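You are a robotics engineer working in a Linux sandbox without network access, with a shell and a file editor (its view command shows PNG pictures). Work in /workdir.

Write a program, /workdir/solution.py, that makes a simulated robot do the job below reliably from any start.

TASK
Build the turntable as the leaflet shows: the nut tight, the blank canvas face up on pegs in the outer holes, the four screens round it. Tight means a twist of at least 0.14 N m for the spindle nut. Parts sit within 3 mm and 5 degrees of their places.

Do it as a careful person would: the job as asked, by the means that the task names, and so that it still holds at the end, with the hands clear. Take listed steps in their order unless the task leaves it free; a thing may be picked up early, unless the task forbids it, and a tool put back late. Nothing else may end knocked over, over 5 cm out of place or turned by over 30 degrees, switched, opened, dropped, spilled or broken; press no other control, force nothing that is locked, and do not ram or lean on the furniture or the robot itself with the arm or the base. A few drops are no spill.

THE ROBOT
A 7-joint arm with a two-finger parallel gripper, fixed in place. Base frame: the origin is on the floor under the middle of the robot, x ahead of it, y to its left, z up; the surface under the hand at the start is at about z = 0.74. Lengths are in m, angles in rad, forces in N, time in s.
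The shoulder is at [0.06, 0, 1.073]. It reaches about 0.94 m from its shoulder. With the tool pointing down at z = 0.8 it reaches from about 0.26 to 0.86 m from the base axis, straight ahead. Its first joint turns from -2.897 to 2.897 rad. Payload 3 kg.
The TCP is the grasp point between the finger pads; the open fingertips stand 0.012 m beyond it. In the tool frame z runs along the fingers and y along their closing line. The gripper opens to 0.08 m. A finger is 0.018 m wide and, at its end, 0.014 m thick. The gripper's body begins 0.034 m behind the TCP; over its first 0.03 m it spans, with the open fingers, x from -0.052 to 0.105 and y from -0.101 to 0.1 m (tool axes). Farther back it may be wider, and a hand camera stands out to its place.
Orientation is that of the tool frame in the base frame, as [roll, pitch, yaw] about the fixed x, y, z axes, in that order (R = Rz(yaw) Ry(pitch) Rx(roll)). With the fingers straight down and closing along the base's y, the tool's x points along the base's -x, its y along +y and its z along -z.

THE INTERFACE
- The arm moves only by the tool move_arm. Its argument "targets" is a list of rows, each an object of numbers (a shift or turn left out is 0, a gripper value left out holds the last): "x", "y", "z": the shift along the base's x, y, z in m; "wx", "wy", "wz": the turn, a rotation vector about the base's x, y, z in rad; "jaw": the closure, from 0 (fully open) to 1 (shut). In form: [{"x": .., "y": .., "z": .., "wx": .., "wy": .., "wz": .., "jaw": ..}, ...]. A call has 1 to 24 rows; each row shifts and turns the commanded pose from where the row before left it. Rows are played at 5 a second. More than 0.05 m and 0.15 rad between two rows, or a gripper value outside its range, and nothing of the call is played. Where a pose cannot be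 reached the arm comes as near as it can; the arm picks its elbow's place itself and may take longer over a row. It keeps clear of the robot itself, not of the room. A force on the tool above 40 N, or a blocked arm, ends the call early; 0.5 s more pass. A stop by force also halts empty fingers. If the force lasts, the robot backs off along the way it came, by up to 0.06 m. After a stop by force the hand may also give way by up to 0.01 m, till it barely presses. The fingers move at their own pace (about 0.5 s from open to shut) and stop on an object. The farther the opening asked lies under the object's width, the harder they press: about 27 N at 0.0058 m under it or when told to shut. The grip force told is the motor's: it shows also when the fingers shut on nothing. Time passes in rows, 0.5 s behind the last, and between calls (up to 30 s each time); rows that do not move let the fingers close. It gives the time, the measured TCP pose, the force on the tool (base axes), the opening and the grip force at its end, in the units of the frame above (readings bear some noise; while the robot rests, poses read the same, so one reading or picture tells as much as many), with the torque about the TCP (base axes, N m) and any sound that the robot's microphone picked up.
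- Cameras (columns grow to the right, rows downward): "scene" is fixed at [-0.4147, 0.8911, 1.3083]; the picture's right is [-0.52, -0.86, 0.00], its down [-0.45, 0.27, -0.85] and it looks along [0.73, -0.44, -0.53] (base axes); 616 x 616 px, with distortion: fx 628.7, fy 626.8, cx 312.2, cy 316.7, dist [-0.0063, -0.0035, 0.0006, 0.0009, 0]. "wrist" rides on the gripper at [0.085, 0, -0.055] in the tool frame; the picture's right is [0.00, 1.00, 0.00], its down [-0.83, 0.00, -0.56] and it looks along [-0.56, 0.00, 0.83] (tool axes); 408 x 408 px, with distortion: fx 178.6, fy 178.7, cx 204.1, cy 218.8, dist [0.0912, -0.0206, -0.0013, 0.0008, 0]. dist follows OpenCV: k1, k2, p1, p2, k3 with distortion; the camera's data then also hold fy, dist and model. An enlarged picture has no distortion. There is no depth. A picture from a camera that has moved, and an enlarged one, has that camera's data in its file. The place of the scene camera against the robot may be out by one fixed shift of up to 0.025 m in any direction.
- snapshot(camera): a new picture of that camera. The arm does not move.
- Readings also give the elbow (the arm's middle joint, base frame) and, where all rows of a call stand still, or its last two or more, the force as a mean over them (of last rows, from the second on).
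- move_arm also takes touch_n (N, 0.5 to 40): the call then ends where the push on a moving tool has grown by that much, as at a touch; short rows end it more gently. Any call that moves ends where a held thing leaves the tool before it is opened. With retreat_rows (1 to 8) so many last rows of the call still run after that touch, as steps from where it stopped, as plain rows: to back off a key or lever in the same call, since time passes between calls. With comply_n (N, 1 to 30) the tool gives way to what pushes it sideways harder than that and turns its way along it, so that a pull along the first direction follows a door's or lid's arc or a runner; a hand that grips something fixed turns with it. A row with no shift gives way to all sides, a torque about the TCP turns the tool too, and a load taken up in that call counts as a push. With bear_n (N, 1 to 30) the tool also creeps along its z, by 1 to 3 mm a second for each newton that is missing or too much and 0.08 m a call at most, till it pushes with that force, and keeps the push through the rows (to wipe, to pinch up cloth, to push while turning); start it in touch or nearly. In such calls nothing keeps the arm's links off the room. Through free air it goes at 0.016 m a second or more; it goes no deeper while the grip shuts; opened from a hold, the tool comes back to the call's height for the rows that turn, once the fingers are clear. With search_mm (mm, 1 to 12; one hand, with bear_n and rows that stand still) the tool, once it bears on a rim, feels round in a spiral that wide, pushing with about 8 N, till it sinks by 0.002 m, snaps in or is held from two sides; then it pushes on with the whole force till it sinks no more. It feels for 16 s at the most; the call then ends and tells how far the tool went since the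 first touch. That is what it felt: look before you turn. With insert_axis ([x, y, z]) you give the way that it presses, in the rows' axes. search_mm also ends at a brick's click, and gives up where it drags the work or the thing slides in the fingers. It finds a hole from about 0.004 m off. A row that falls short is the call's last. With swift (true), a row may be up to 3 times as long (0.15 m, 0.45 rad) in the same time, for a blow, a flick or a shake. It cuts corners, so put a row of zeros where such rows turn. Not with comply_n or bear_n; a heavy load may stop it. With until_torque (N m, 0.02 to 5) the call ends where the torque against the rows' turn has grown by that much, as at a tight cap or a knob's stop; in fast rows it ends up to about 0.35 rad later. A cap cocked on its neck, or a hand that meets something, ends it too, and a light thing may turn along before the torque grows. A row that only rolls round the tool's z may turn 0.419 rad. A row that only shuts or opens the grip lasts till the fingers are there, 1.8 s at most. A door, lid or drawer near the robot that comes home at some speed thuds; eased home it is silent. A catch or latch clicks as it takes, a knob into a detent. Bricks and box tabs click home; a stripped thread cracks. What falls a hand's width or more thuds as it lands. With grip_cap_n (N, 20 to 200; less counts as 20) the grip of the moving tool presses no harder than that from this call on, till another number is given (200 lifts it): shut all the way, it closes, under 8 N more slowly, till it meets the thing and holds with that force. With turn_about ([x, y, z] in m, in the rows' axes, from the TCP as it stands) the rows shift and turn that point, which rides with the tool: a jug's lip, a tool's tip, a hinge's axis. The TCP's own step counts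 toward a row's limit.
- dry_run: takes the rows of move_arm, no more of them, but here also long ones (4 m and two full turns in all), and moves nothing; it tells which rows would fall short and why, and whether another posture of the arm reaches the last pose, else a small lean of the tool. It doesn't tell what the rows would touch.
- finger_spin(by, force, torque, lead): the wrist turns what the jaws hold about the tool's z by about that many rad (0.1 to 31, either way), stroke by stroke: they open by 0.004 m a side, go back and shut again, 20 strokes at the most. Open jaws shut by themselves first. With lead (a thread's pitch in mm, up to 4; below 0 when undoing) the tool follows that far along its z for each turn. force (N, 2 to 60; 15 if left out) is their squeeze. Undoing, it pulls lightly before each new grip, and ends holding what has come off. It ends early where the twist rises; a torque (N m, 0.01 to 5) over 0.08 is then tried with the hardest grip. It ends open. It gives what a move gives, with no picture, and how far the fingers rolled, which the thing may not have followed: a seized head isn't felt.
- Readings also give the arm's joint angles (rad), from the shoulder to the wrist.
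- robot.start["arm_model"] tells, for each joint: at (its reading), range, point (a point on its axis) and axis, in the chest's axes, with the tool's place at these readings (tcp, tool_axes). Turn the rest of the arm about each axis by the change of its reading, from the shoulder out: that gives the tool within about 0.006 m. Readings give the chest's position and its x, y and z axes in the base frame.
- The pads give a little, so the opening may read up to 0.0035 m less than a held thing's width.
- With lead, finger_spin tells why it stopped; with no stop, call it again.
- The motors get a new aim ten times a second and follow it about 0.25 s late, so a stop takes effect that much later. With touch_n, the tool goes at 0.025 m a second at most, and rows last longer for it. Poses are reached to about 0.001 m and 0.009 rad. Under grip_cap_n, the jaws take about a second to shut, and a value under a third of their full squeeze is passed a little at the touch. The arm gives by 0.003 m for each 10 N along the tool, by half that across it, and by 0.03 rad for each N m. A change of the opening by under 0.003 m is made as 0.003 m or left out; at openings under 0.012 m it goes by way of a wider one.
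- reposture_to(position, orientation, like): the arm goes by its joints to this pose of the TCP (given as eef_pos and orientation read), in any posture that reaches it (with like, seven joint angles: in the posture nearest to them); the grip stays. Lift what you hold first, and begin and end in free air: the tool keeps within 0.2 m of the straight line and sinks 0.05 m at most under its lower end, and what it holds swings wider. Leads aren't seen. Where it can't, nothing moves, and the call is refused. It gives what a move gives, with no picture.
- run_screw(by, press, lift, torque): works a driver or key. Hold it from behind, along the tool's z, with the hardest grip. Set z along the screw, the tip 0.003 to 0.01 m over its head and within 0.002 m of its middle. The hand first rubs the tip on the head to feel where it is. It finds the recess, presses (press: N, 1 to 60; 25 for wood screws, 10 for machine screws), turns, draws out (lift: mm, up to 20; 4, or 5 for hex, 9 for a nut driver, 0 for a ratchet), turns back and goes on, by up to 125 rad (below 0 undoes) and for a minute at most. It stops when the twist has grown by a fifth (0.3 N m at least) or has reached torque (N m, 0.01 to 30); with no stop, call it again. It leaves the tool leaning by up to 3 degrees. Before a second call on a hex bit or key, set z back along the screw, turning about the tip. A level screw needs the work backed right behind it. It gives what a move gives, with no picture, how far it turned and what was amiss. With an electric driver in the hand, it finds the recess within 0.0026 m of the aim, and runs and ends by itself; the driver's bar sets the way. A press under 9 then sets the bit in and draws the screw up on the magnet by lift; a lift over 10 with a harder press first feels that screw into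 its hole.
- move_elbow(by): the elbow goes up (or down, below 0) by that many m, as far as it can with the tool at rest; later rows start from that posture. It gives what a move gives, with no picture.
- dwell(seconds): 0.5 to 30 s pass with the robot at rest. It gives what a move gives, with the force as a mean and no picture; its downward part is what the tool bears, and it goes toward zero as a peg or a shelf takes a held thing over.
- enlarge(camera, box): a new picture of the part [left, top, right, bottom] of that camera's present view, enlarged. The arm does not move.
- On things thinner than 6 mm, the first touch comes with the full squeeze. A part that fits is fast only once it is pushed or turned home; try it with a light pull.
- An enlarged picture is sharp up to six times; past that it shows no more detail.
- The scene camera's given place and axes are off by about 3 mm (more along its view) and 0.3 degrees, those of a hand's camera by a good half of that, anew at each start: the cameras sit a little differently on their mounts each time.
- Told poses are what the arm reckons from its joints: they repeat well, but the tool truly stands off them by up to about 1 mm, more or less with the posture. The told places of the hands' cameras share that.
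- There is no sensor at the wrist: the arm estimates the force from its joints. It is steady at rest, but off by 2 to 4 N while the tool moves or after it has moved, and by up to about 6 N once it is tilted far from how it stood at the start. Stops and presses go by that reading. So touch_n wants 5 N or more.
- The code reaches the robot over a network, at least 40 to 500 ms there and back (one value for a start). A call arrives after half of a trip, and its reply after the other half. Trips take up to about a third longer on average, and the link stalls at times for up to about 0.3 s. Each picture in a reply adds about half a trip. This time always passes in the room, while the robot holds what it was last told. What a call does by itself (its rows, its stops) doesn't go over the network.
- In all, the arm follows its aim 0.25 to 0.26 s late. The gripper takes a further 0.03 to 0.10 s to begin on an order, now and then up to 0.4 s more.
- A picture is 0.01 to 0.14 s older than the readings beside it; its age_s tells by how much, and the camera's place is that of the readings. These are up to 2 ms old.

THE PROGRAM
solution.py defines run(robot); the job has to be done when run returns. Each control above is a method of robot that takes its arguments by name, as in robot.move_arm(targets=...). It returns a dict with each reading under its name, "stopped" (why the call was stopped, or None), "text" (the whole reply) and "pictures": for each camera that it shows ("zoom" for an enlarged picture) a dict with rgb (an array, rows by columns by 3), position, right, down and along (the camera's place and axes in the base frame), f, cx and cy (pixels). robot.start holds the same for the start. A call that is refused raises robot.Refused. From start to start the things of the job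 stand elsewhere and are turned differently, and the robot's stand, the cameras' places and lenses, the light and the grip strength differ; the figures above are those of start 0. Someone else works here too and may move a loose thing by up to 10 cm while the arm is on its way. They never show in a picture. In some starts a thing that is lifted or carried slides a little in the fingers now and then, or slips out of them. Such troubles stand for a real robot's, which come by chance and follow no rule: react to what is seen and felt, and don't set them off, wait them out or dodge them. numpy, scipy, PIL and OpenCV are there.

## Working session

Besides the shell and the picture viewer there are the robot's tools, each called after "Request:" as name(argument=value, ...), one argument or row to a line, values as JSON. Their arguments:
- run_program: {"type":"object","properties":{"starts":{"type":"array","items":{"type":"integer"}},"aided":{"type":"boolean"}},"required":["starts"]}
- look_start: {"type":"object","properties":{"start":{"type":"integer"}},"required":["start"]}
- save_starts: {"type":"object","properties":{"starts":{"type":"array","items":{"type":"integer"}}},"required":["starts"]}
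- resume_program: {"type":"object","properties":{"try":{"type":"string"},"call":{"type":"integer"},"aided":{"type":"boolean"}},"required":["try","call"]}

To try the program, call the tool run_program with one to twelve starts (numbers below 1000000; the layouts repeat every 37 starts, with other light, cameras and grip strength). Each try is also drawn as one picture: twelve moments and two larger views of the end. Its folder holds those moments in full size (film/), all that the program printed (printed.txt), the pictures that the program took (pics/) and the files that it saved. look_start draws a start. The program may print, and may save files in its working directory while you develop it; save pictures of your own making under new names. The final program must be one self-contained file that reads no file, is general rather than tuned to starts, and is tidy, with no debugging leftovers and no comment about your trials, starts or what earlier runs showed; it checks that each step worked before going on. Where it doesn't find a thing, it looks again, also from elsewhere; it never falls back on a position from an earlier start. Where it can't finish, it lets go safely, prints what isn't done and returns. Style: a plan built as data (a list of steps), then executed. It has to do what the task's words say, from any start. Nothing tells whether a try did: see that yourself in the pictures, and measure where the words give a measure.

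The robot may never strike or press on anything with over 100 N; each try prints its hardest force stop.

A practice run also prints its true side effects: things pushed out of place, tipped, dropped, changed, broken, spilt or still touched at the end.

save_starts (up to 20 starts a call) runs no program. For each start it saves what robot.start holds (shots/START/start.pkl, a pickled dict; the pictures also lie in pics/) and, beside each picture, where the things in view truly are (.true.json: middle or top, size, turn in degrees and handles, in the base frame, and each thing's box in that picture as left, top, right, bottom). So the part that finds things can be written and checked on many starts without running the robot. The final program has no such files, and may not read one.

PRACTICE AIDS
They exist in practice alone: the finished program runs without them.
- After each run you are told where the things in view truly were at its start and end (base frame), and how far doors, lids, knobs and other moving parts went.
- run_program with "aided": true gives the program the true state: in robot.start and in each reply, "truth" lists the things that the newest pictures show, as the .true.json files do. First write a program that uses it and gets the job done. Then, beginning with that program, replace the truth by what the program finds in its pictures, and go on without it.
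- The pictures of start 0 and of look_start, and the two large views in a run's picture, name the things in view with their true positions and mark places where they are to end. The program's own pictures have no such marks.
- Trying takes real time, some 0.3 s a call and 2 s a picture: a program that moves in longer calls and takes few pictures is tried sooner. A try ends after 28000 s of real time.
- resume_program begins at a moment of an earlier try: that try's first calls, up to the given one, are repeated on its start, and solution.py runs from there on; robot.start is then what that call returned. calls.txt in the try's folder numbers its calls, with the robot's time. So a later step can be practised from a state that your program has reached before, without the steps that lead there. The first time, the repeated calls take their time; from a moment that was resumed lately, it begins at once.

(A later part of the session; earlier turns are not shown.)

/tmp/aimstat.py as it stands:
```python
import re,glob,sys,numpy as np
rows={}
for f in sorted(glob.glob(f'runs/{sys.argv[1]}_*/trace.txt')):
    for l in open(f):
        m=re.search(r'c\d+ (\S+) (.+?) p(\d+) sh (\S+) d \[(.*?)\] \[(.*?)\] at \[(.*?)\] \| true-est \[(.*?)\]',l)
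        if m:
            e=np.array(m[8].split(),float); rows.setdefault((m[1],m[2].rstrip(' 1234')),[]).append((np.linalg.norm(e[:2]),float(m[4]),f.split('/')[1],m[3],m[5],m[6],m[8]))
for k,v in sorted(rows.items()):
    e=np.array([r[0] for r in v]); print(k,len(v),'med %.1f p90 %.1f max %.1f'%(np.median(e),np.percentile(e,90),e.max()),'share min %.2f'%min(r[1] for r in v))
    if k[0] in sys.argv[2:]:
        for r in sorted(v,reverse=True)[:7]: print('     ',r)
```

Request:
run_program(
  starts=[63,64,65,66,70,71,72,43,51,73,74,75],
  aided=true,
)

```text
start 63: the program ran to its end; ended at 997 s after 614 calls; force stops 0; side effects: none; picture: runs/032_start63/film.png
truly, at the start (base frame, m): turntable base middle [0.391, 0.462, 0.776], turned -45.0 degrees; slide ring middle [0.438, 0.23, 0.746], turned 105.0 degrees; hub middle [0.671, 0.027, 0.756], turned 22.0 degrees; yellow arm middle [0.553, 0.248, 0.747], turned 48.0 degrees; orange arm middle [0.618, 0.147, 0.747], turned 61.0 degrees; brass collar middle [0.468, 0.145, 0.744], turned 77.0 degrees; canvas peg middle [0.509, 0.303, 0.763], turned 129.0 degrees; canvas peg middle [0.665, 0.336, 0.772], turned -45.0 degrees; canvas peg middle [0.697, 0.424, 0.763], turned -113.0 degrees; canvas peg middle [0.804, 0.289, 0.763], turned 173.0 degrees; blank canvas middle [0.214, 0.631, 0.798], turned -45.0 degrees; splash screen middle [0.063, 0.783, 0.799], turned 45.0 degrees; splash screen middle [0.086, 0.76, 0.799], turned 45.0 degrees; splash screen middle [0.11, 0.736, 0.799], turned 45.0 degrees; splash screen middle [0.131, 0.715, 0.799], turned 45.0 degrees; spindle nut middle [0.806, 0.204, 0.748], turned 17.0 degrees
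truly, at the end (base frame, m): turntable base middle [0.391, 0.462, 0.776], turned -45.0 degrees; hub middle [0.391, 0.462, 0.782], turned 135.0 degrees; yellow arm middle [0.391, 0.462, 0.787], turned 45.0 degrees; orange arm middle [0.391, 0.462, 0.787], turned 136.0 degrees; canvas peg middle [0.335, 0.405, 0.804], turned 113.0 degrees; canvas peg middle [0.448, 0.519, 0.804], turned -1.0 degrees; canvas peg middle [0.449, 0.406, 0.804], turned -9.0 degrees; canvas peg middle [0.333, 0.518, 0.804], turned -126.0 degrees; blank canvas middle [0.393, 0.463, 0.822], turned -134.0 degrees; splash screen middle [0.302, 0.374, 0.807], turned 135.0 degrees; splash screen middle [0.478, 0.55, 0.807], turned 135.0 degrees; splash screen middle [0.479, 0.375, 0.807], turned 45.0 degrees; splash screen middle [0.304, 0.55, 0.807], turned 45.0 degrees; leaflet middle [0.586, 0.694, 0.873], turned -41.0 degrees

start 64: the program ran to its end; ended at 988 s after 662 calls; force stops 0; side effects: none; picture: runs/032_start64/film.png
truly, at the start (base frame, m): turntable base middle [0.374, 0.389, 0.776], turned -45.0 degrees; slide ring middle [0.461, 0.166, 0.746], turned -31.0 degrees; hub middle [0.763, 0.085, 0.756], turned -117.0 degrees; yellow arm middle [0.683, 0.317, 0.747], turned -38.0 degrees; orange arm middle [0.582, 0.18, 0.747], turned 147.0 degrees; brass collar middle [0.869, 0.188, 0.744], turned 153.0 degrees; canvas peg middle [0.432, 0.177, 0.763], turned 53.0 degrees; canvas peg middle [0.528, 0.12, 0.763], turned -118.0 degrees; canvas peg middle [0.654, 0.205, 0.752], turned -111.0 degrees; canvas peg middle [0.564, -0.017, 0.763], turned -154.0 degrees; blank canvas middle [0.214, 0.561, 0.798], turned -45.0 degrees; splash screen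 middle [0.063, 0.712, 0.799], turned 45.0 degrees; splash screen middle [0.086, 0.689, 0.799], turned 45.0 degrees; splash screen middle [0.11, 0.665, 0.799], turned 45.0 degrees; splash screen middle [0.131, 0.644, 0.799], turned 45.0 degrees; spindle nut middle [0.648, 0.005, 0.748], turned -179.0 degrees
truly, at the end (base frame, m): turntable base middle [0.374, 0.389, 0.776], turned -45.0 degrees; yellow arm middle [0.374, 0.389, 0.787], turned -45.0 degrees; orange arm middle [0.374, 0.389, 0.787], turned 45.0 degrees; canvas peg middle [0.43, 0.446, 0.804], turned 26.0 degrees; canvas peg middle [0.317, 0.333, 0.804], turned -102.0 degrees; canvas peg middle [0.43, 0.332, 0.804], turned 115.0 degrees; canvas peg middle [0.316, 0.445, 0.804], turned -168.0 degrees; blank canvas middle [0.374, 0.388, 0.822], turned -135.0 degrees; splash screen middle [0.286, 0.301, 0.807], turned 135.0 degrees; splash screen middle [0.462, 0.477, 0.807], turned 135.0 degrees; splash screen middle [0.286, 0.476, 0.807], turned 45.0 degrees; splash screen middle [0.462, 0.302, 0.807], turned 45.0 degrees; leaflet middle [0.629, 0.615, 0.873], turned -46.0 degrees
collar on the cross: the hand was stopped in row 3: the held thing left the tool; the commanded pose is now the measured one

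start 65: the program ran to its end; ended at 1002 s after 608 calls; force stops 0; side effects: none; picture: runs/032_start65/film.png
truly, at the start (base frame, m): turntable base middle [0.323, 0.474, 0.776], turned -42.0 degrees; slide ring middle [0.635, 0.463, 0.746], turned 96.0 degrees; hub middle [0.674, 0.181, 0.756], turned 6.0 degrees; yellow arm middle [0.479, 0.318, 0.747], turned 42.0 degrees; orange arm middle [0.549, 0.207, 0.747], turned 32.0 degrees; brass collar middle [0.587, 0.15, 0.744], turned 111.0 degrees; canvas peg middle [0.551, 0.524, 0.763], turned -30.0 degrees; canvas peg middle [0.556, 0.304, 0.763], turned 37.0 degrees; canvas peg middle [0.668, 0.333, 0.772], turned -45.0 degrees; canvas peg middle [0.793, 0.386, 0.763], turned 85.0 degrees; blank canvas middle [0.179, 0.667, 0.798], turned -45.0 degrees; splash screen middle [0.028, 0.818, 0.799], turned 45.0 degrees; splash screen middle [0.05, 0.795, 0.799], turned 45.0 degrees; splash screen middle [0.074, 0.771, 0.799], turned 45.0 degrees; splash screen middle [0.095, 0.75, 0.799], turned 45.0 degrees; spindle nut middle [0.611, 0.027, 0.748], turned -101.0 degrees
truly, at the end (base frame, m): turntable base middle [0.323, 0.473, 0.776], turned -42.0 degrees; hub middle [0.323, 0.474, 0.782], turned -41.0 degrees; yellow arm middle [0.323, 0.474, 0.787], turned 49.0 degrees; orange arm middle [0.323, 0.474, 0.787], turned 139.0 degrees; canvas peg middle [0.382, 0.421, 0.804], turned 36.0 degrees; canvas peg middle [0.27, 0.413, 0.804], turned 12.0 degrees; canvas peg middle [0.375, 0.534, 0.804], turned 2.0 degrees; canvas peg middle [0.262, 0.527, 0.804], turned 178.0 degrees; blank canvas middle [0.32, 0.473, 0.822], turned -131.0 degrees; splash screen middle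 [0.24, 0.381, 0.807], turned 138.0 degrees; splash screen middle [0.405, 0.566, 0.807], turned 138.0 degrees; splash screen middle [0.415, 0.391, 0.807], turned 49.0 degrees; splash screen middle [0.23, 0.556, 0.807], turned 48.0 degrees; leaflet middle [0.603, 0.741, 0.873], turned -44.0 degrees

start 66: the program ran to its end; ended at 1108 s after 613 calls; force stops 0; side effects: none; picture: runs/032_start66/film.png
truly, at the start (base frame, m): turntable base middle [0.302, 0.427, 0.776], turned 44.0 degrees; slide ring middle [0.381, 0.218, 0.746], turned 19.0 degrees; hub middle [0.472, 0.281, 0.756], turned 83.0 degrees; yellow arm middle [0.51, 0.199, 0.747], turned 46.0 degrees; orange arm middle [0.59, 0.092, 0.747], turned 152.0 degrees; brass collar middle [0.677, 0.113, 0.744], turned 112.0 degrees; canvas peg middle [0.522, 0.394, 0.763], turned 84.0 degrees; canvas peg middle [0.595, 0.336, 0.772], turned -45.0 degrees; canvas peg middle [0.69, 0.33, 0.752], turned -40.0 degrees; canvas peg middle [0.735, 0.291, 0.763], turned -135.0 degrees; blank canvas middle [0.144, 0.631, 0.798], turned -45.0 degrees; splash screen middle [-0.008, 0.783, 0.799], turned 45.0 degrees; splash screen middle [0.015, 0.76, 0.799], turned 45.0 degrees; splash screen middle [0.039, 0.736, 0.799], turned 45.0 degrees; splash screen middle [0.06, 0.715, 0.799], turned 45.0 degrees; spindle nut middle [0.638, 0.171, 0.748], turned 126.0 degrees
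truly, at the end (base frame, m): turntable base middle [0.302, 0.426, 0.776], turned 44.0 degrees; yellow arm middle [0.301, 0.426, 0.787], turned 42.0 degrees; orange arm middle [0.302, 0.426, 0.787], turned -48.0 degrees; canvas peg middle [0.242, 0.373, 0.804], turned 157.0 degrees; canvas peg middle [0.248, 0.486, 0.804], turned -6.0 degrees; canvas peg middle [0.355, 0.367, 0.804], turned 60.0 degrees; canvas peg middle [0.361, 0.48, 0.804], turned -124.0 degrees; blank canvas middle [0.3, 0.425, 0.822], turned -137.0 degrees; splash screen middle [0.213, 0.34, 0.807], turned 134.0 degrees; splash screen middle [0.392, 0.513, 0.807], turned 134.0 degrees; splash screen middle [0.388, 0.337, 0.807], turned 44.0 degrees; splash screen middle [0.216, 0.516, 0.807], turned 44.0 degrees; leaflet middle [0.539, 0.687, 0.873], turned -57.0 degrees

start 70: the program ran to its end; ended at 886 s after 628 calls; force stops 0; side effects: none; picture: runs/032_start70/film.png
truly, at the start (base frame, m): turntable base middle [0.309, 0.463, 0.776], turned -47.0 degrees; slide ring middle [0.57, 0.149, 0.746], turned 174.0 degrees; hub middle [0.429, 0.269, 0.756], turned -109.0 degrees; yellow arm middle [0.49, 0.207, 0.747], turned 45.0 degrees; orange arm middle [0.518, 0.036, 0.747], turned 145.0 degrees; brass collar middle [0.528, 0.316, 0.744], turned 110.0 degrees; canvas peg middle [0.463, 0.361, 0.763], turned -70.0 degrees; canvas peg middle [0.61, 0.36, 0.763], turned 107.0 degrees; canvas peg middle [0.633, 0.298, 0.772], turned -45.0 degrees; canvas peg middle [0.598, 0.224, 0.763], turned -12.0 degrees; blank canvas middle [0.144, 0.631, 0.798], turned -45.0 degrees; splash screen middle [-0.008, 0.783, 0.799], turned 45.0 degrees; splash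 screen middle [0.015, 0.76, 0.799], turned 45.0 degrees; splash screen middle [0.039, 0.736, 0.799], turned 45.0 degrees; splash screen middle [0.06, 0.715, 0.799], turned 45.0 degrees; spindle nut middle [0.648, 0.112, 0.748], turned 40.0 degrees
truly, at the end (base frame, m): turntable base middle [0.308, 0.463, 0.776], turned -47.0 degrees; yellow arm middle [0.308, 0.463, 0.787], turned 43.0 degrees; orange arm middle [0.308, 0.463, 0.787], turned 133.0 degrees; canvas peg middle [0.254, 0.521, 0.804], turned -42.0 degrees; canvas peg middle [0.25, 0.408, 0.804], turned 105.0 degrees; canvas peg middle [0.363, 0.404, 0.804], turned 87.0 degrees; canvas peg middle [0.367, 0.518, 0.804], turned 16.0 degrees; blank canvas middle [0.311, 0.462, 0.822], turned -137.0 degrees; splash screen middle [0.218, 0.378, 0.807], turned 133.0 degrees; splash screen middle [0.399, 0.547, 0.807], turned 133.0 degrees; splash screen middle [0.224, 0.554, 0.807], turned 43.0 degrees; splash screen middle [0.392, 0.371, 0.807], turned 43.0 degrees; leaflet middle [0.606, 0.657, 0.873], turned -45.0 degrees

start 71: the program ran to its end; ended at 1096 s after 640 calls; force stops 0; side effects: none; picture: runs/032_start71/film.png
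truly, at the start (base frame, m): turntable base middle [0.321, 0.479, 0.776], turned 134.0 degrees; slide ring middle [0.502, 0.35, 0.746], turned -70.0 degrees; hub middle [0.436, 0.297, 0.756], turned 138.0 degrees; yellow arm middle [0.757, 0.207, 0.747], turned -176.0 degrees; orange arm middle [0.553, 0.129, 0.747], turned 61.0 degrees; brass collar middle [0.589, -0.016, 0.744], turned 78.0 degrees; canvas peg middle [0.646, 0.479, 0.763], turned -70.0 degrees; canvas peg middle [0.595, 0.336, 0.772], turned -45.0 degrees; canvas peg middle [0.469, 0.199, 0.763], turned 121.0 degrees; canvas peg middle [0.671, 0.26, 0.772], turned -45.0 degrees; blank canvas middle [0.144, 0.631, 0.798], turned -45.0 degrees; splash screen middle [-0.008, 0.783, 0.799], turned 45.0 degrees; splash screen middle [0.015, 0.76, 0.799], turned 45.0 degrees; splash screen middle [0.039, 0.736, 0.799], turned 45.0 degrees; splash screen middle [0.06, 0.715, 0.799], turned 45.0 degrees; spindle nut middle [0.643, 0.062, 0.748], turned -6.0 degrees
truly, at the end (base frame, m): turntable base middle [0.321, 0.479, 0.776], turned 134.0 degrees; slide ring middle [0.322, 0.479, 0.76], turned -122.0 degrees; hub middle [0.322, 0.479, 0.782], turned 135.0 degrees; yellow arm middle [0.322, 0.479, 0.787], turned 136.0 degrees; orange arm middle [0.322, 0.479, 0.787], turned -136.0 degrees; canvas peg middle [0.379, 0.535, 0.804], turned -101.0 degrees; canvas peg middle [0.265, 0.534, 0.804], turned 92.0 degrees; canvas peg middle [0.265, 0.423, 0.804], turned -179.0 degrees; canvas peg middle [0.379, 0.422, 0.804], turned 91.0 degrees; blank canvas middle [0.326, 0.478, 0.822], turned -134.0 degrees; splash screen middle [0.232, 0.392, 0.807], turned 134.0 degrees; splash screen middle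 [0.236, 0.569, 0.807], turned 44.0 degrees; splash screen middle [0.408, 0.391, 0.807], turned 44.0 degrees; splash screen middle [0.411, 0.565, 0.807], turned 134.0 degrees; leaflet middle [0.52, 0.728, 0.873], turned -49.0 degrees
slide ring on the spindle: the slide ring is not where it was

start 72: the program ran to its end; ended at 1012 s after 697 calls; force stops 0; side effects: none; picture: runs/032_start72/film.png
truly, at the start (base frame, m): turntable base middle [0.285, 0.426, 0.776], turned -45.0 degrees; slide ring middle [0.462, 0.303, 0.746], turned -82.0 degrees; hub middle [0.734, 0.167, 0.756], turned 13.0 degrees; yellow arm middle [0.547, 0.083, 0.747], turned -134.0 degrees; orange arm middle [0.446, 0.198, 0.747], turned -34.0 degrees; brass collar middle [0.713, 0.397, 0.744], turned -153.0 degrees; canvas peg middle [0.343, 0.203, 0.763], turned -93.0 degrees; canvas peg middle [0.559, 0.301, 0.772], turned -45.0 degrees; canvas peg middle [0.598, 0.262, 0.772], turned -45.0 degrees; canvas peg middle [0.56, -0.009, 0.763], turned 36.0 degrees; blank canvas middle [0.108, 0.596, 0.798], turned -45.0 degrees; splash screen middle [-0.043, 0.747, 0.799], turned 45.0 degrees; splash screen middle [-0.02, 0.725, 0.799], turned 45.0 degrees; splash screen middle [0.004, 0.701, 0.799], turned 45.0 degrees; splash screen middle [0.025, 0.68, 0.799], turned 45.0 degrees; spindle nut middle [0.615, 0.018, 0.748], turned 63.0 degrees
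truly, at the end (base frame, m): turntable base middle [0.285, 0.426, 0.776], turned -45.0 degrees; yellow arm middle [0.285, 0.426, 0.787], turned -137.0 degrees; orange arm middle [0.285, 0.426, 0.787], turned -46.0 degrees; canvas peg middle [0.226, 0.371, 0.804], turned -50.0 degrees; canvas peg middle [0.229, 0.484, 0.804], turned -16.0 degrees; canvas peg middle [0.343, 0.481, 0.804], turned -1.0 degrees; canvas peg middle [0.34, 0.368, 0.804], turned 110.0 degrees; blank canvas middle [0.286, 0.426, 0.822], turned -136.0 degrees; splash screen middle [0.198, 0.339, 0.807], turned 135.0 degrees; splash screen middle [0.374, 0.339, 0.807], turned 45.0 degrees; splash screen middle [0.197, 0.514, 0.807], turned 45.0 degrees; splash screen middle [0.372, 0.514, 0.807], turned -45.0 degrees; leaflet middle [0.533, 0.604, 0.873], turned -31.0 degrees
collar on the cross: the collar is not where it was

start 43: the program ran to its end; ended at 1024 s after 602 calls; force stops 0; side effects: none; picture: runs/032_start43/film.png
truly, at the start (base frame, m): turntable base middle [0.384, 0.401, 0.776], turned -45.0 degrees; slide ring middle [0.596, 0.456, 0.746], turned 56.0 degrees; hub middle [0.717, 0.016, 0.756], turned -9.0 degrees; yellow arm middle [0.754, 0.405, 0.747], turned 108.0 degrees; orange arm middle [0.655, 0.151, 0.747], turned -129.0 degrees; brass collar middle [0.52, 0.147, 0.744], turned -78.0 degrees; canvas peg middle [0.583, 0.26, 0.763], turned -99.0 degrees; canvas peg middle [0.612, 0.316, 0.763], turned 23.0 degrees; canvas peg middle [0.739, 0.262, 0.772], turned -45.0 degrees; canvas peg middle [0.713, 0.131, 0.763], turned 112.0 degrees; blank canvas middle [0.25, 0.596, 0.798], turned -45.0 degrees; splash screen middle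 [0.098, 0.747, 0.799], turned 45.0 degrees; splash screen middle [0.121, 0.725, 0.799], turned 45.0 degrees; splash screen middle [0.145, 0.701, 0.799], turned 45.0 degrees; splash screen middle [0.166, 0.68, 0.799], turned 45.0 degrees; spindle nut middle [0.804, 0.071, 0.748], turned 142.0 degrees
truly, at the end (base frame, m): turntable base middle [0.384, 0.401, 0.776], turned -45.0 degrees; slide ring middle [0.384, 0.401, 0.76], turned 93.0 degrees; hub middle [0.384, 0.401, 0.782], turned 46.0 degrees; yellow arm middle [0.384, 0.401, 0.787], turned 46.0 degrees; orange arm middle [0.384, 0.401, 0.787], turned -45.0 degrees; canvas peg middle [0.439, 0.459, 0.804], turned -53.0 degrees; canvas peg middle [0.327, 0.457, 0.804], turned 68.0 degrees; canvas peg middle [0.44, 0.345, 0.804], turned 94.0 degrees; canvas peg middle [0.328, 0.343, 0.804], turned 159.0 degrees; blank canvas middle [0.383, 0.4, 0.822], turned -135.0 degrees; splash screen middle [0.296, 0.313, 0.807], turned 135.0 degrees; splash screen middle [0.473, 0.315, 0.807], turned 45.0 degrees; splash screen middle [0.297, 0.489, 0.807], turned 45.0 degrees; splash screen middle [0.471, 0.489, 0.807], turned 135.0 degrees; leaflet middle [0.596, 0.718, 0.873], turned -35.0 degrees

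start 51: the program ran to its end; ended at 1061 s after 713 calls; force stops 0; side effects: none; picture: runs/032_start51/film.png
truly, at the start (base frame, m): turntable base middle [0.288, 0.518, 0.776], turned 135.0 degrees; slide ring middle [0.336, 0.24, 0.746], turned 71.0 degrees; hub middle [0.424, 0.315, 0.756], turned -53.0 degrees; yellow arm middle [0.465, 0.249, 0.747], turned 42.0 degrees; orange arm middle [0.556, 0.209, 0.747], turned -108.0 degrees; brass collar middle [0.384, 0.37, 0.744], turned -22.0 degrees; canvas peg middle [0.494, 0.481, 0.763], turned 43.0 degrees; canvas peg middle [0.592, 0.457, 0.763], turned -10.0 degrees; canvas peg middle [0.69, 0.473, 0.763], turned -148.0 degrees; canvas peg middle [0.564, 0.07, 0.763], turned 117.0 degrees; blank canvas middle [0.108, 0.667, 0.798], turned -45.0 degrees; splash screen middle [-0.043, 0.818, 0.799], turned 45.0 degrees; splash screen middle [-0.02, 0.795, 0.799], turned 45.0 degrees; splash screen middle [0.004, 0.771, 0.799], turned 45.0 degrees; splash screen middle [0.025, 0.75, 0.799], turned 45.0 degrees; spindle nut middle [0.653, 0.153, 0.748], turned -165.0 degrees
truly, at the end (base frame, m): turntable base middle [0.288, 0.518, 0.776], turned 135.0 degrees; yellow arm middle [0.288, 0.518, 0.787], turned 42.0 degrees; orange arm middle [0.288, 0.518, 0.787], turned -47.0 degrees; canvas peg middle [0.233, 0.576, 0.804], turned 71.0 degrees; canvas peg middle [0.343, 0.46, 0.804], turned -21.0 degrees; canvas peg middle [0.347, 0.572, 0.804], turned -135.0 degrees; canvas peg middle [0.228, 0.464, 0.804], turned 85.0 degrees; blank canvas middle [0.289, 0.517, 0.822], turned -137.0 degrees; splash screen middle [0.2, 0.43, 0.807], turned 135.0 degrees; splash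 screen middle [0.376, 0.606, 0.807], turned 135.0 degrees; splash screen middle [0.2, 0.606, 0.807], turned 45.0 degrees; splash screen middle [0.376, 0.43, 0.807], turned 45.0 degrees; leaflet middle [0.483, 0.701, 0.873], turned -41.0 degrees
peg 1 in an outer hole: the hand was stopped in row 3: the held thing left the tool; the commanded pose is now the measured one

start 73: the program ran to its end; ended at 1054 s after 622 calls; force stops 0; side effects: none; picture: runs/032_start73/film.png
truly, at the start (base frame, m): turntable base middle [0.337, 0.397, 0.776], turned -48.0 degrees; slide ring middle [0.508, 0.041, 0.746], turned -53.0 degrees; hub middle [0.429, 0.192, 0.756], turned -21.0 degrees; yellow arm middle [0.525, 0.172, 0.747], turned 45.0 degrees; orange arm middle [0.698, 0.063, 0.747], turned -161.0 degrees; brass collar middle [0.558, 0.088, 0.744], turned -176.0 degrees; canvas peg middle [0.534, 0.311, 0.763], turned -150.0 degrees; canvas peg middle [0.539, 0.254, 0.763], turned 127.0 degrees; canvas peg middle [0.667, 0.341, 0.763], turned -149.0 degrees; canvas peg middle [0.62, 0.198, 0.763], turned 1.0 degrees; blank canvas middle [0.179, 0.596, 0.798], turned -45.0 degrees; splash screen middle [0.028, 0.747, 0.799], turned 45.0 degrees; splash screen middle [0.05, 0.725, 0.799], turned 45.0 degrees; splash screen middle [0.074, 0.701, 0.799], turned 45.0 degrees; splash screen middle [0.095, 0.68, 0.799], turned 45.0 degrees; spindle nut middle [0.59, 0.155, 0.748], turned 29.0 degrees
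truly, at the end (base frame, m): turntable base middle [0.336, 0.397, 0.776], turned -48.0 degrees; yellow arm middle [0.337, 0.397, 0.787], turned 42.0 degrees; orange arm middle [0.336, 0.397, 0.787], turned -48.0 degrees; canvas peg middle [0.282, 0.456, 0.804], turned -168.0 degrees; canvas peg middle [0.277, 0.344, 0.804], turned 179.0 degrees; canvas peg middle [0.39, 0.337, 0.804], turned -136.0 degrees; canvas peg middle [0.396, 0.451, 0.804], turned 13.0 degrees; blank canvas middle [0.337, 0.397, 0.822], turned -137.0 degrees; splash screen middle [0.244, 0.315, 0.807], turned 132.0 degrees; splash screen middle [0.421, 0.306, 0.807], turned 42.0 degrees; splash screen middle [0.428, 0.481, 0.807], turned -48.0 degrees; splash screen middle [0.253, 0.489, 0.807], turned 42.0 degrees; leaflet middle [0.546, 0.719, 0.873], turned -55.0 degrees

start 74: the program ran to its end; ended at 1110 s after 650 calls; force stops 0; side effects: none; picture: runs/032_start74/film.png
truly, at the start (base frame, m): turntable base middle [0.369, 0.457, 0.776], turned -46.0 degrees; slide ring middle [0.48, 0.196, 0.746], turned -50.0 degrees; hub middle [0.51, 0.266, 0.756], turned -142.0 degrees; yellow arm middle [0.525, 0.147, 0.747], turned 45.0 degrees; orange arm middle [0.581, 0.132, 0.747], turned 45.0 degrees; brass collar middle [0.653, 0.103, 0.744], turned -114.0 degrees; canvas peg middle [0.399, 0.215, 0.763], turned -146.0 degrees; canvas peg middle [0.39, 0.159, 0.763], turned 123.0 degrees; canvas peg middle [0.735, 0.268, 0.752], turned 136.0 degrees; canvas peg middle [0.614, -0.034, 0.763], turned -145.0 degrees; blank canvas middle [0.179, 0.596, 0.798], turned -45.0 degrees; splash screen middle [0.028, 0.747, 0.799], turned 45.0 degrees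; splash screen middle [0.05, 0.725, 0.799], turned 45.0 degrees; splash screen middle [0.074, 0.701, 0.799], turned 45.0 degrees; splash screen middle [0.095, 0.68, 0.799], turned 45.0 degrees; spindle nut middle [0.609, 0.044, 0.748], turned 77.0 degrees
truly, at the end (base frame, m): turntable base middle [0.369, 0.457, 0.776], turned -46.0 degrees; yellow arm middle [0.369, 0.457, 0.787], turned 45.0 degrees; orange arm middle [0.369, 0.457, 0.787], turned 135.0 degrees; canvas peg middle [0.426, 0.514, 0.804], turned -176.0 degrees; canvas peg middle [0.425, 0.4, 0.804], turned 124.0 degrees; canvas peg middle [0.312, 0.514, 0.804], turned -68.0 degrees; canvas peg middle [0.312, 0.401, 0.804], turned -145.0 degrees; blank canvas middle [0.37, 0.457, 0.822], turned -135.0 degrees; splash screen middle [0.28, 0.371, 0.807], turned 134.0 degrees; splash screen middle [0.455, 0.368, 0.807], turned 44.0 degrees; splash screen middle [0.284, 0.548, 0.807], turned 44.0 degrees; splash screen middle [0.458, 0.543, 0.807], turned -46.0 degrees; leaflet middle [0.55, 0.722, 0.873], turned -54.0 degrees

start 75: the program ran to its end; ended at 1045 s after 617 calls; force stops 0; side effects: none; picture: runs/032_start75/film.png
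truly, at the start (base frame, m): turntable base middle [0.28, 0.485, 0.776], turned -45.0 degrees; slide ring middle [0.403, 0.31, 0.746], turned 32.0 degrees; hub middle [0.552, 0.473, 0.756], turned -133.0 degrees; yellow arm middle [0.702, 0.401, 0.747], turned 155.0 degrees; orange arm middle [0.428, 0.227, 0.747], turned 32.0 degrees; brass collar middle [0.686, 0.23, 0.744], turned -163.0 degrees; canvas peg middle [0.415, 0.631, 0.763], turned 156.0 degrees; canvas peg middle [0.598, 0.412, 0.752], turned 104.0 degrees; canvas peg middle [0.598, 0.333, 0.772], turned -45.0 degrees; canvas peg middle [0.492, 0.162, 0.763], turned -62.0 degrees; blank canvas middle [0.108, 0.667, 0.798], turned -45.0 degrees; splash screen middle [-0.043, 0.818, 0.799], turned 45.0 degrees; splash screen middle [-0.02, 0.795, 0.799], turned 45.0 degrees; splash screen middle [0.004, 0.771, 0.799], turned 45.0 degrees; splash screen middle [0.025, 0.75, 0.799], turned 45.0 degrees; spindle nut middle [0.533, 0.189, 0.748], turned -122.0 degrees
truly, at the end (base frame, m): turntable base middle [0.28, 0.485, 0.776], turned -45.0 degrees; yellow arm middle [0.279, 0.485, 0.787], turned 43.0 degrees; orange arm middle [0.279, 0.485, 0.787], turned 134.0 degrees; canvas peg middle [0.224, 0.542, 0.804], turned -100.0 degrees; canvas peg middle [0.337, 0.54, 0.804], turned -155.0 degrees; canvas peg middle [0.335, 0.427, 0.804], turned 88.0 degrees; canvas peg middle [0.221, 0.43, 0.804], turned -3.0 degrees; blank canvas middle [0.28, 0.485, 0.822], turned -136.0 degrees; splash screen middle [0.192, 0.398, 0.807], turned 135.0 degrees; splash screen middle [0.368, 0.397, 0.807], turned 45.0 degrees; splash screen middle [0.193, 0.574, 0.807], turned 45.0 degrees; splash screen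 middle [0.367, 0.573, 0.807], turned 135.0 degrees; leaflet middle [0.528, 0.737, 0.873], turned -37.0 degrees
```

```bash
cd /workdir && for s in 71 65 70 63; do echo == $s; grep -E "canvas|nudge" runs/032_start$s/trace.txt | grep -v look_over | cut -c1-190; done; python /tmp/aimstat.py 032
```

```text
== 71
 815.4 c450 sight canvas p159 sh 0.89 d [-1.3  0.  -0.5] [-0. -0. -0.] at [0.1443 0.6312 0.7895] | true-est [-0.3 -0.2  0. ] tilt 0
 817.6 c452 sight canvas p160 sh 0.88 d [-0.5  0.  -0.2] [-0. -0.  0.] at [0.144  0.6308 0.7898] | true-est [ 0.   0.2 -0.3] tilt 0
 817.6 c452 sight canvas p160 sh 0.87 d [ 0.3 -0.  -0.4] [-0. -0.  0.] at [0.1442 0.631  0.7896] | true-est [-0.2 -0.  -0.1] tilt 0
 832.0 c457 take_canvas w 0.0121 F 37.0
 837.5 c461 see_load canvas p161 sh 0.86 d [-1.5  0.1 -6.8] [-0.1  1.9 -0.1] at [0.3255 0.4817 0.8931] | true-est [ 0.4  0.3 -0.1] tilt 21
 840.9 c464 see_load canvas p163 sh 0.85 d [-0.  0. -0.] [0. 0. 0.] at [0.3263 0.4767 0.8618] | true-est [ 0.6  0.3 -0.7] tilt 21
 864.4 c479 sits canvas p166 sh 0.93 d [ 0.8  0.  -1.2] [-0.1 -0.2  0.2] at [0.326  0.4781 0.8128] | true-est [ 0.  -0.2  0.7] tilt 0
1093.0 c636 sits canvas p213 sh 0.98 d [ 4.8 -0.1 -1. ] [ 0.2 -0.   1.8] at [0.3268 0.4787 0.813 ] | true-est [-0.8 -0.7  0.5] tilt 0
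== 65
 693.8 c391 sight canvas p124 sh 0.85 d [-0.2  0.4 -0.5] [ 0. -0.  0.] at [0.1784 0.6665 0.7895] | true-est [ 0.6  0.5 -0. ] tilt 0
 695.9 c393 sight canvas p125 sh 0.84 d [-0.2  0.1 -0.1] [ 0. -0. -0.] at [0.1783 0.6665 0.7899] | true-est [ 0.7  0.5 -0.4] tilt 0
 695.9 c393 sight canvas p125 sh 0.85 d [ 0.  -0.1 -0.2] [ 0. -0.  0.] at [0.1784 0.6664 0.7898] | true-est [ 0.6  0.6 -0.3] tilt 0
 709.7 c398 take_canvas w 0.0123 F 26.7
 714.9 c402 see_load canvas p126 sh 0.79 d [-3.3  0.2 -6.2] [-0.   1.9 -0.1] at [0.3215 0.4773 0.8917] | true-est [ 0.4 -0.5  0.4] tilt 21
 718.0 c405 see_load canvas p128 sh 0.82 d [-0. -0. -0.] [-0.  0. -0.] at [0.3271 0.4741 0.8622] | true-est [ 0.9 -0.3 -0.1] tilt 21
 736.7 c417 sits canvas p131 sh 0.86 d [ 5.3  0.2 -0.8] [-0.1 -0.1  0.9] at [0.3249 0.4735 0.8132] | true-est [ 0.1 -0.5  0.3] tilt 0
 748.5 c423 nudge F [-1.1, -0.1, -1.9]
 766.0 c434 nudge F [-0.5, 0.0, -2.3]
 782.4 c444 nudge F [-0.4, 0.5, -3.3]
 795.0 c451 nudge F [-0.4, -1.0, -2.6]
 798.7 c455 sits canvas p133 sh 0.96 d [ 0.1 -0.1 -0.8] [ 0.   0.  -0.1] at [0.3196 0.4732 0.8132] | true-est [ 0.4 -0.2  0.3] tilt 0
 999.9 c604 sits canvas p180 sh 0.97 d [-2.9 -0.5 -1.2] [ 0.1  0.1 -1. ] at [0.3196 0.4733 0.8128] | true-est [ 0.4 -0.2  0.7] tilt 0
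== 70
 603.6 c395 sight canvas p126 sh 0.90 d [-1.3 -0.3 -1. ] [0.  0.  0.1] at [0.143  0.6311 0.789 ] | true-est [ 1.  -0.1  0.5] tilt 0
 605.2 c397 sight canvas p127 sh 0.86 d [ 0.1 -0.5 -0.8] [ 0.   0.  -0.1] at [0.1434 0.6309 0.7892] | true-est [0.6 0.1 0.3] tilt 0
 605.2 c397 sight canvas p127 sh 0.85 d [-0.1  0.3 -0.9] [0. 0. 0.] at [0.1432 0.631  0.7891] | true-est [ 0.8 -0.   0.4] tilt 0
 619.2 c403 take_canvas w 0.0123 F 34.2
 623.9 c407 see_load canvas p128 sh 0.87 d [-2.1  0.2 -4.7] [-0.1  2.  -0.1] at [0.3124 0.4637 0.8923] | true-est [ 0.6 -0.6  0.8] tilt 21
 626.4 c410 see_load canvas p130 sh 0.86 d [-0. -0. -0.] [ 0.  0. -0.] at [0.3118 0.4628 0.8618] | true-est [ 0.2 -0.7  0.3] tilt 21
 645.9 c425 sits canvas p133 sh 0.89 d [ 0.3 -1.2 -1.3] [ 0.  -0.2  0.3] at [0.3111 0.4614 0.8127] | true-est [-0.1 -0.4  0.8] tilt 0
 660.3 c435 nudge F [0.3, 0.3, -0.3]
 673.2 c443 nudge F [-0.6, -0.5, 0.4]
 689.0 c454 nudge F [0.4, -0.7, -0.7]
 704.4 c465 nudge F [0.0, -0.1, -0.7]
 706.3 c469 sits canvas p135 sh 0.97 d [-0.1 -1.2 -1.3] [ 0.1  0.  -0.8] at [0.3107 0.4615 0.8127] | true-est [0.2 0.6 0.8] tilt 0
 885.5 c624 sits canvas p182 sh 0.98 d [ 2.4 -0.7 -1.3] [0.1 0.2 0.5] at [0.3107 0.4617 0.8127] | true-est [0.2 0.3 0.8] tilt 0
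== 63
 700.2 c398 sight canvas p127 sh 0.79 d [-2.2  0.3 -0.3] [ 0.  -0.   0.2] at [0.2137 0.6319 0.7897] | true-est [ 0.3 -0.9 -0.2] tilt 0
 702.0 c400 sight canvas p128 sh 0.78 d [-0.7 -0.2  0.2] [ 0.  -0.  -0.1] at [0.2134 0.6313 0.7902] | true-est [ 0.6 -0.3 -0.7] tilt 0
 702.0 c400 sight canvas p128 sh 0.78 d [ 0.5  0.1 -0.1] [ 0.  -0.   0.1] at [0.2136 0.6317 0.7899] | true-est [ 0.4 -0.7 -0.4] tilt 0
 715.3 c405 take_canvas w 0.0116 F 41.1
 720.5 c409 see_load canvas p129 sh 0.78 d [-3.7  0.2 -9.7] [-0.   2.7 -0.1] at [0.3926 0.4695 0.893 ] | true-est [ 1.4 -1.6  0. ] tilt 21
 723.5 c412 see_load canvas p131 sh 0.75 d [ 0. -0.  0.] [-0. -0.  0.] at [0.3946 0.463  0.861 ] | true-est [ 1.4 -1.   0.1] tilt 21
 740.3 c423 sits canvas p134 sh 0.85 d [ 2.4 -0.6 -1.1] [ 0.2 -0.2 -1. ] at [0.3952 0.4627 0.8129] | true-est [-0.2 -0.7  0.6] tilt 0
 751.8 c429 nudge F [2.3, -2.1, 0.3]
 765.7 c437 nudge F [1.5, -1.0, -0.2]
 782.8 c448 nudge F [2.1, -2.2, 0.5]
 797.0 c457 nudge F [0.8, -2.1, -1.0]
 799.2 c461 sits canvas p136 sh 0.93 d [ 0.1  0.6 -1.3] [0.2 0.1 0.7] at [0.3929 0.4639 0.8127] | true-est [ 0.1 -0.9  0.8] tilt 0
 995.4 c610 sits canvas p183 sh 0.95 d [ 1.7  1.6 -1. ] [0.3 0.1 1.4] at [0.3928 0.4645 0.813 ] | true-est [ 0.2 -1.4  0.5] tilt 0
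('aim', 'base') 98 med 0.9 p90 1.5 max 5.0 share min 0.42
('aim', 'hub') 24 med 0.6 p90 1.1 max 1.6 share min 0.51
('aim', 'orange arm') 52 med 0.7 p90 1.1 max 1.7 share min 0.43
('aim', 'yellow arm') 92 med 0.7 p90 1.2 max 1.6 share min 0.56
('check_neighbours', 'collar') 20 med 1.1 p90 1.8 max 2.0 share min 0.49
('check_neighbours', 'hub') 5 med 0.9 p90 1.2 max 1.2 share min 0.66
('check_neighbours', 'nut') 23 med 0.9 p90 1.6 max 2.1 share min 0.40
('check_neighbours', 'orange arm') 19 med 0.9 p90 1.8 max 2.1 share min 0.36
('check_neighbours', 'peg') 104 med 0.9 p90 1.6 max 8.1 share min 0.42
('check_neighbours', 'yellow arm') 10 med 0.9 p90 1.5 max 1.5 share min 0.57
('find_screens', 'rack') 12 med 14.7 p90 15.3 max 15.6 share min 0.45
('measure_base', 'base') 80 med 1.6 p90 3.3 max 4.3 share min 0.36
('see_load', 'canvas') 24 med 0.8 p90 1.3 max 2.1 share min 0.68
('see_load', 'collar') 37 med 0.6 p90 1.0 max 1.1 share min 0.66
('see_load', 'hub') 36 med 0.6 p90 1.2 max 1.3 share min 0.60
('see_load', 'nut') 40 med 0.7 p90 1.2 max 1.8 share min 0.42
('see_load', 'orange arm') 36 med 0.6 p90 0.9 max 1.1 share min 0.57
('see_load', 'peg') 148 med 0.6 p90 1.0 max 1.3 share min 0.43
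('see_load', 'screen') 146 med 0.7 p90 1.3 max 4.1 share min 0.67
('see_load', 'slide ring') 36 med 0.5 p90 0.9 max 1.4 share min 0.61
('see_load', 'yellow arm') 36 med 0.6 p90 1.0 max 1.3 share min 0.57
('sight', 'canvas') 36 med 0.7 p90 1.3 max 1.5 share min 0.72
('sight', 'collar') 41 med 0.8 p90 1.5 max 62.0 share min 0.03
('sight', 'hub') 36 med 0.7 p90 1.3 max 1.4 share min 0.55
('sight', 'nut') 36 med 0.7 p90 1.2 max 1.4 share min 0.34
('sight', 'orange arm') 36 med 0.6 p90 1.1 max 1.3 share min 0.59
('sight', 'peg') 150 med 0.6 p90 1.1 max 1.6 share min 0.52
('sight', 'rack') 144 med 16.6 p90 48.8 max 49.9 share min 0.39
('sight', 'slide ring') 38 med 0.9 p90 1.6 max 85.5 share min 0.09
('sight', 'yellow arm') 36 med 0.8 p90 1.2 max 1.5 share min 0.60
('sits', 'canvas') 35 med 0.7 p90 1.4 max 1.8 share min 0.80
('sits', 'collar') 14 med 0.9 p90 1.6 max 1.8 share min 0.46
('sits', 'hub') 12 med 0.6 p90 1.1 max 1.7 share min 0.58
('sits', 'nut') 12 med 0.6 p90 0.9 max 1.1 share min 0.45
('sits', 'orange arm') 12 med 0.7 p90 1.0 max 1.3 share min 0.63
('sits', 'peg') 48 med 0.6 p90 1.2 max 1.7 share min 0.55
('sits', 'screen') 96 med 1.2 p90 1.8 max 2.5 share min 0.43
('sits', 'slide ring') 12 med 0.9 p90 1.5 max 1.6 share min 0.75
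('sits', 'yellow arm') 12 med 0.7 p90 1.2 max 1.8 share min 0.67
```

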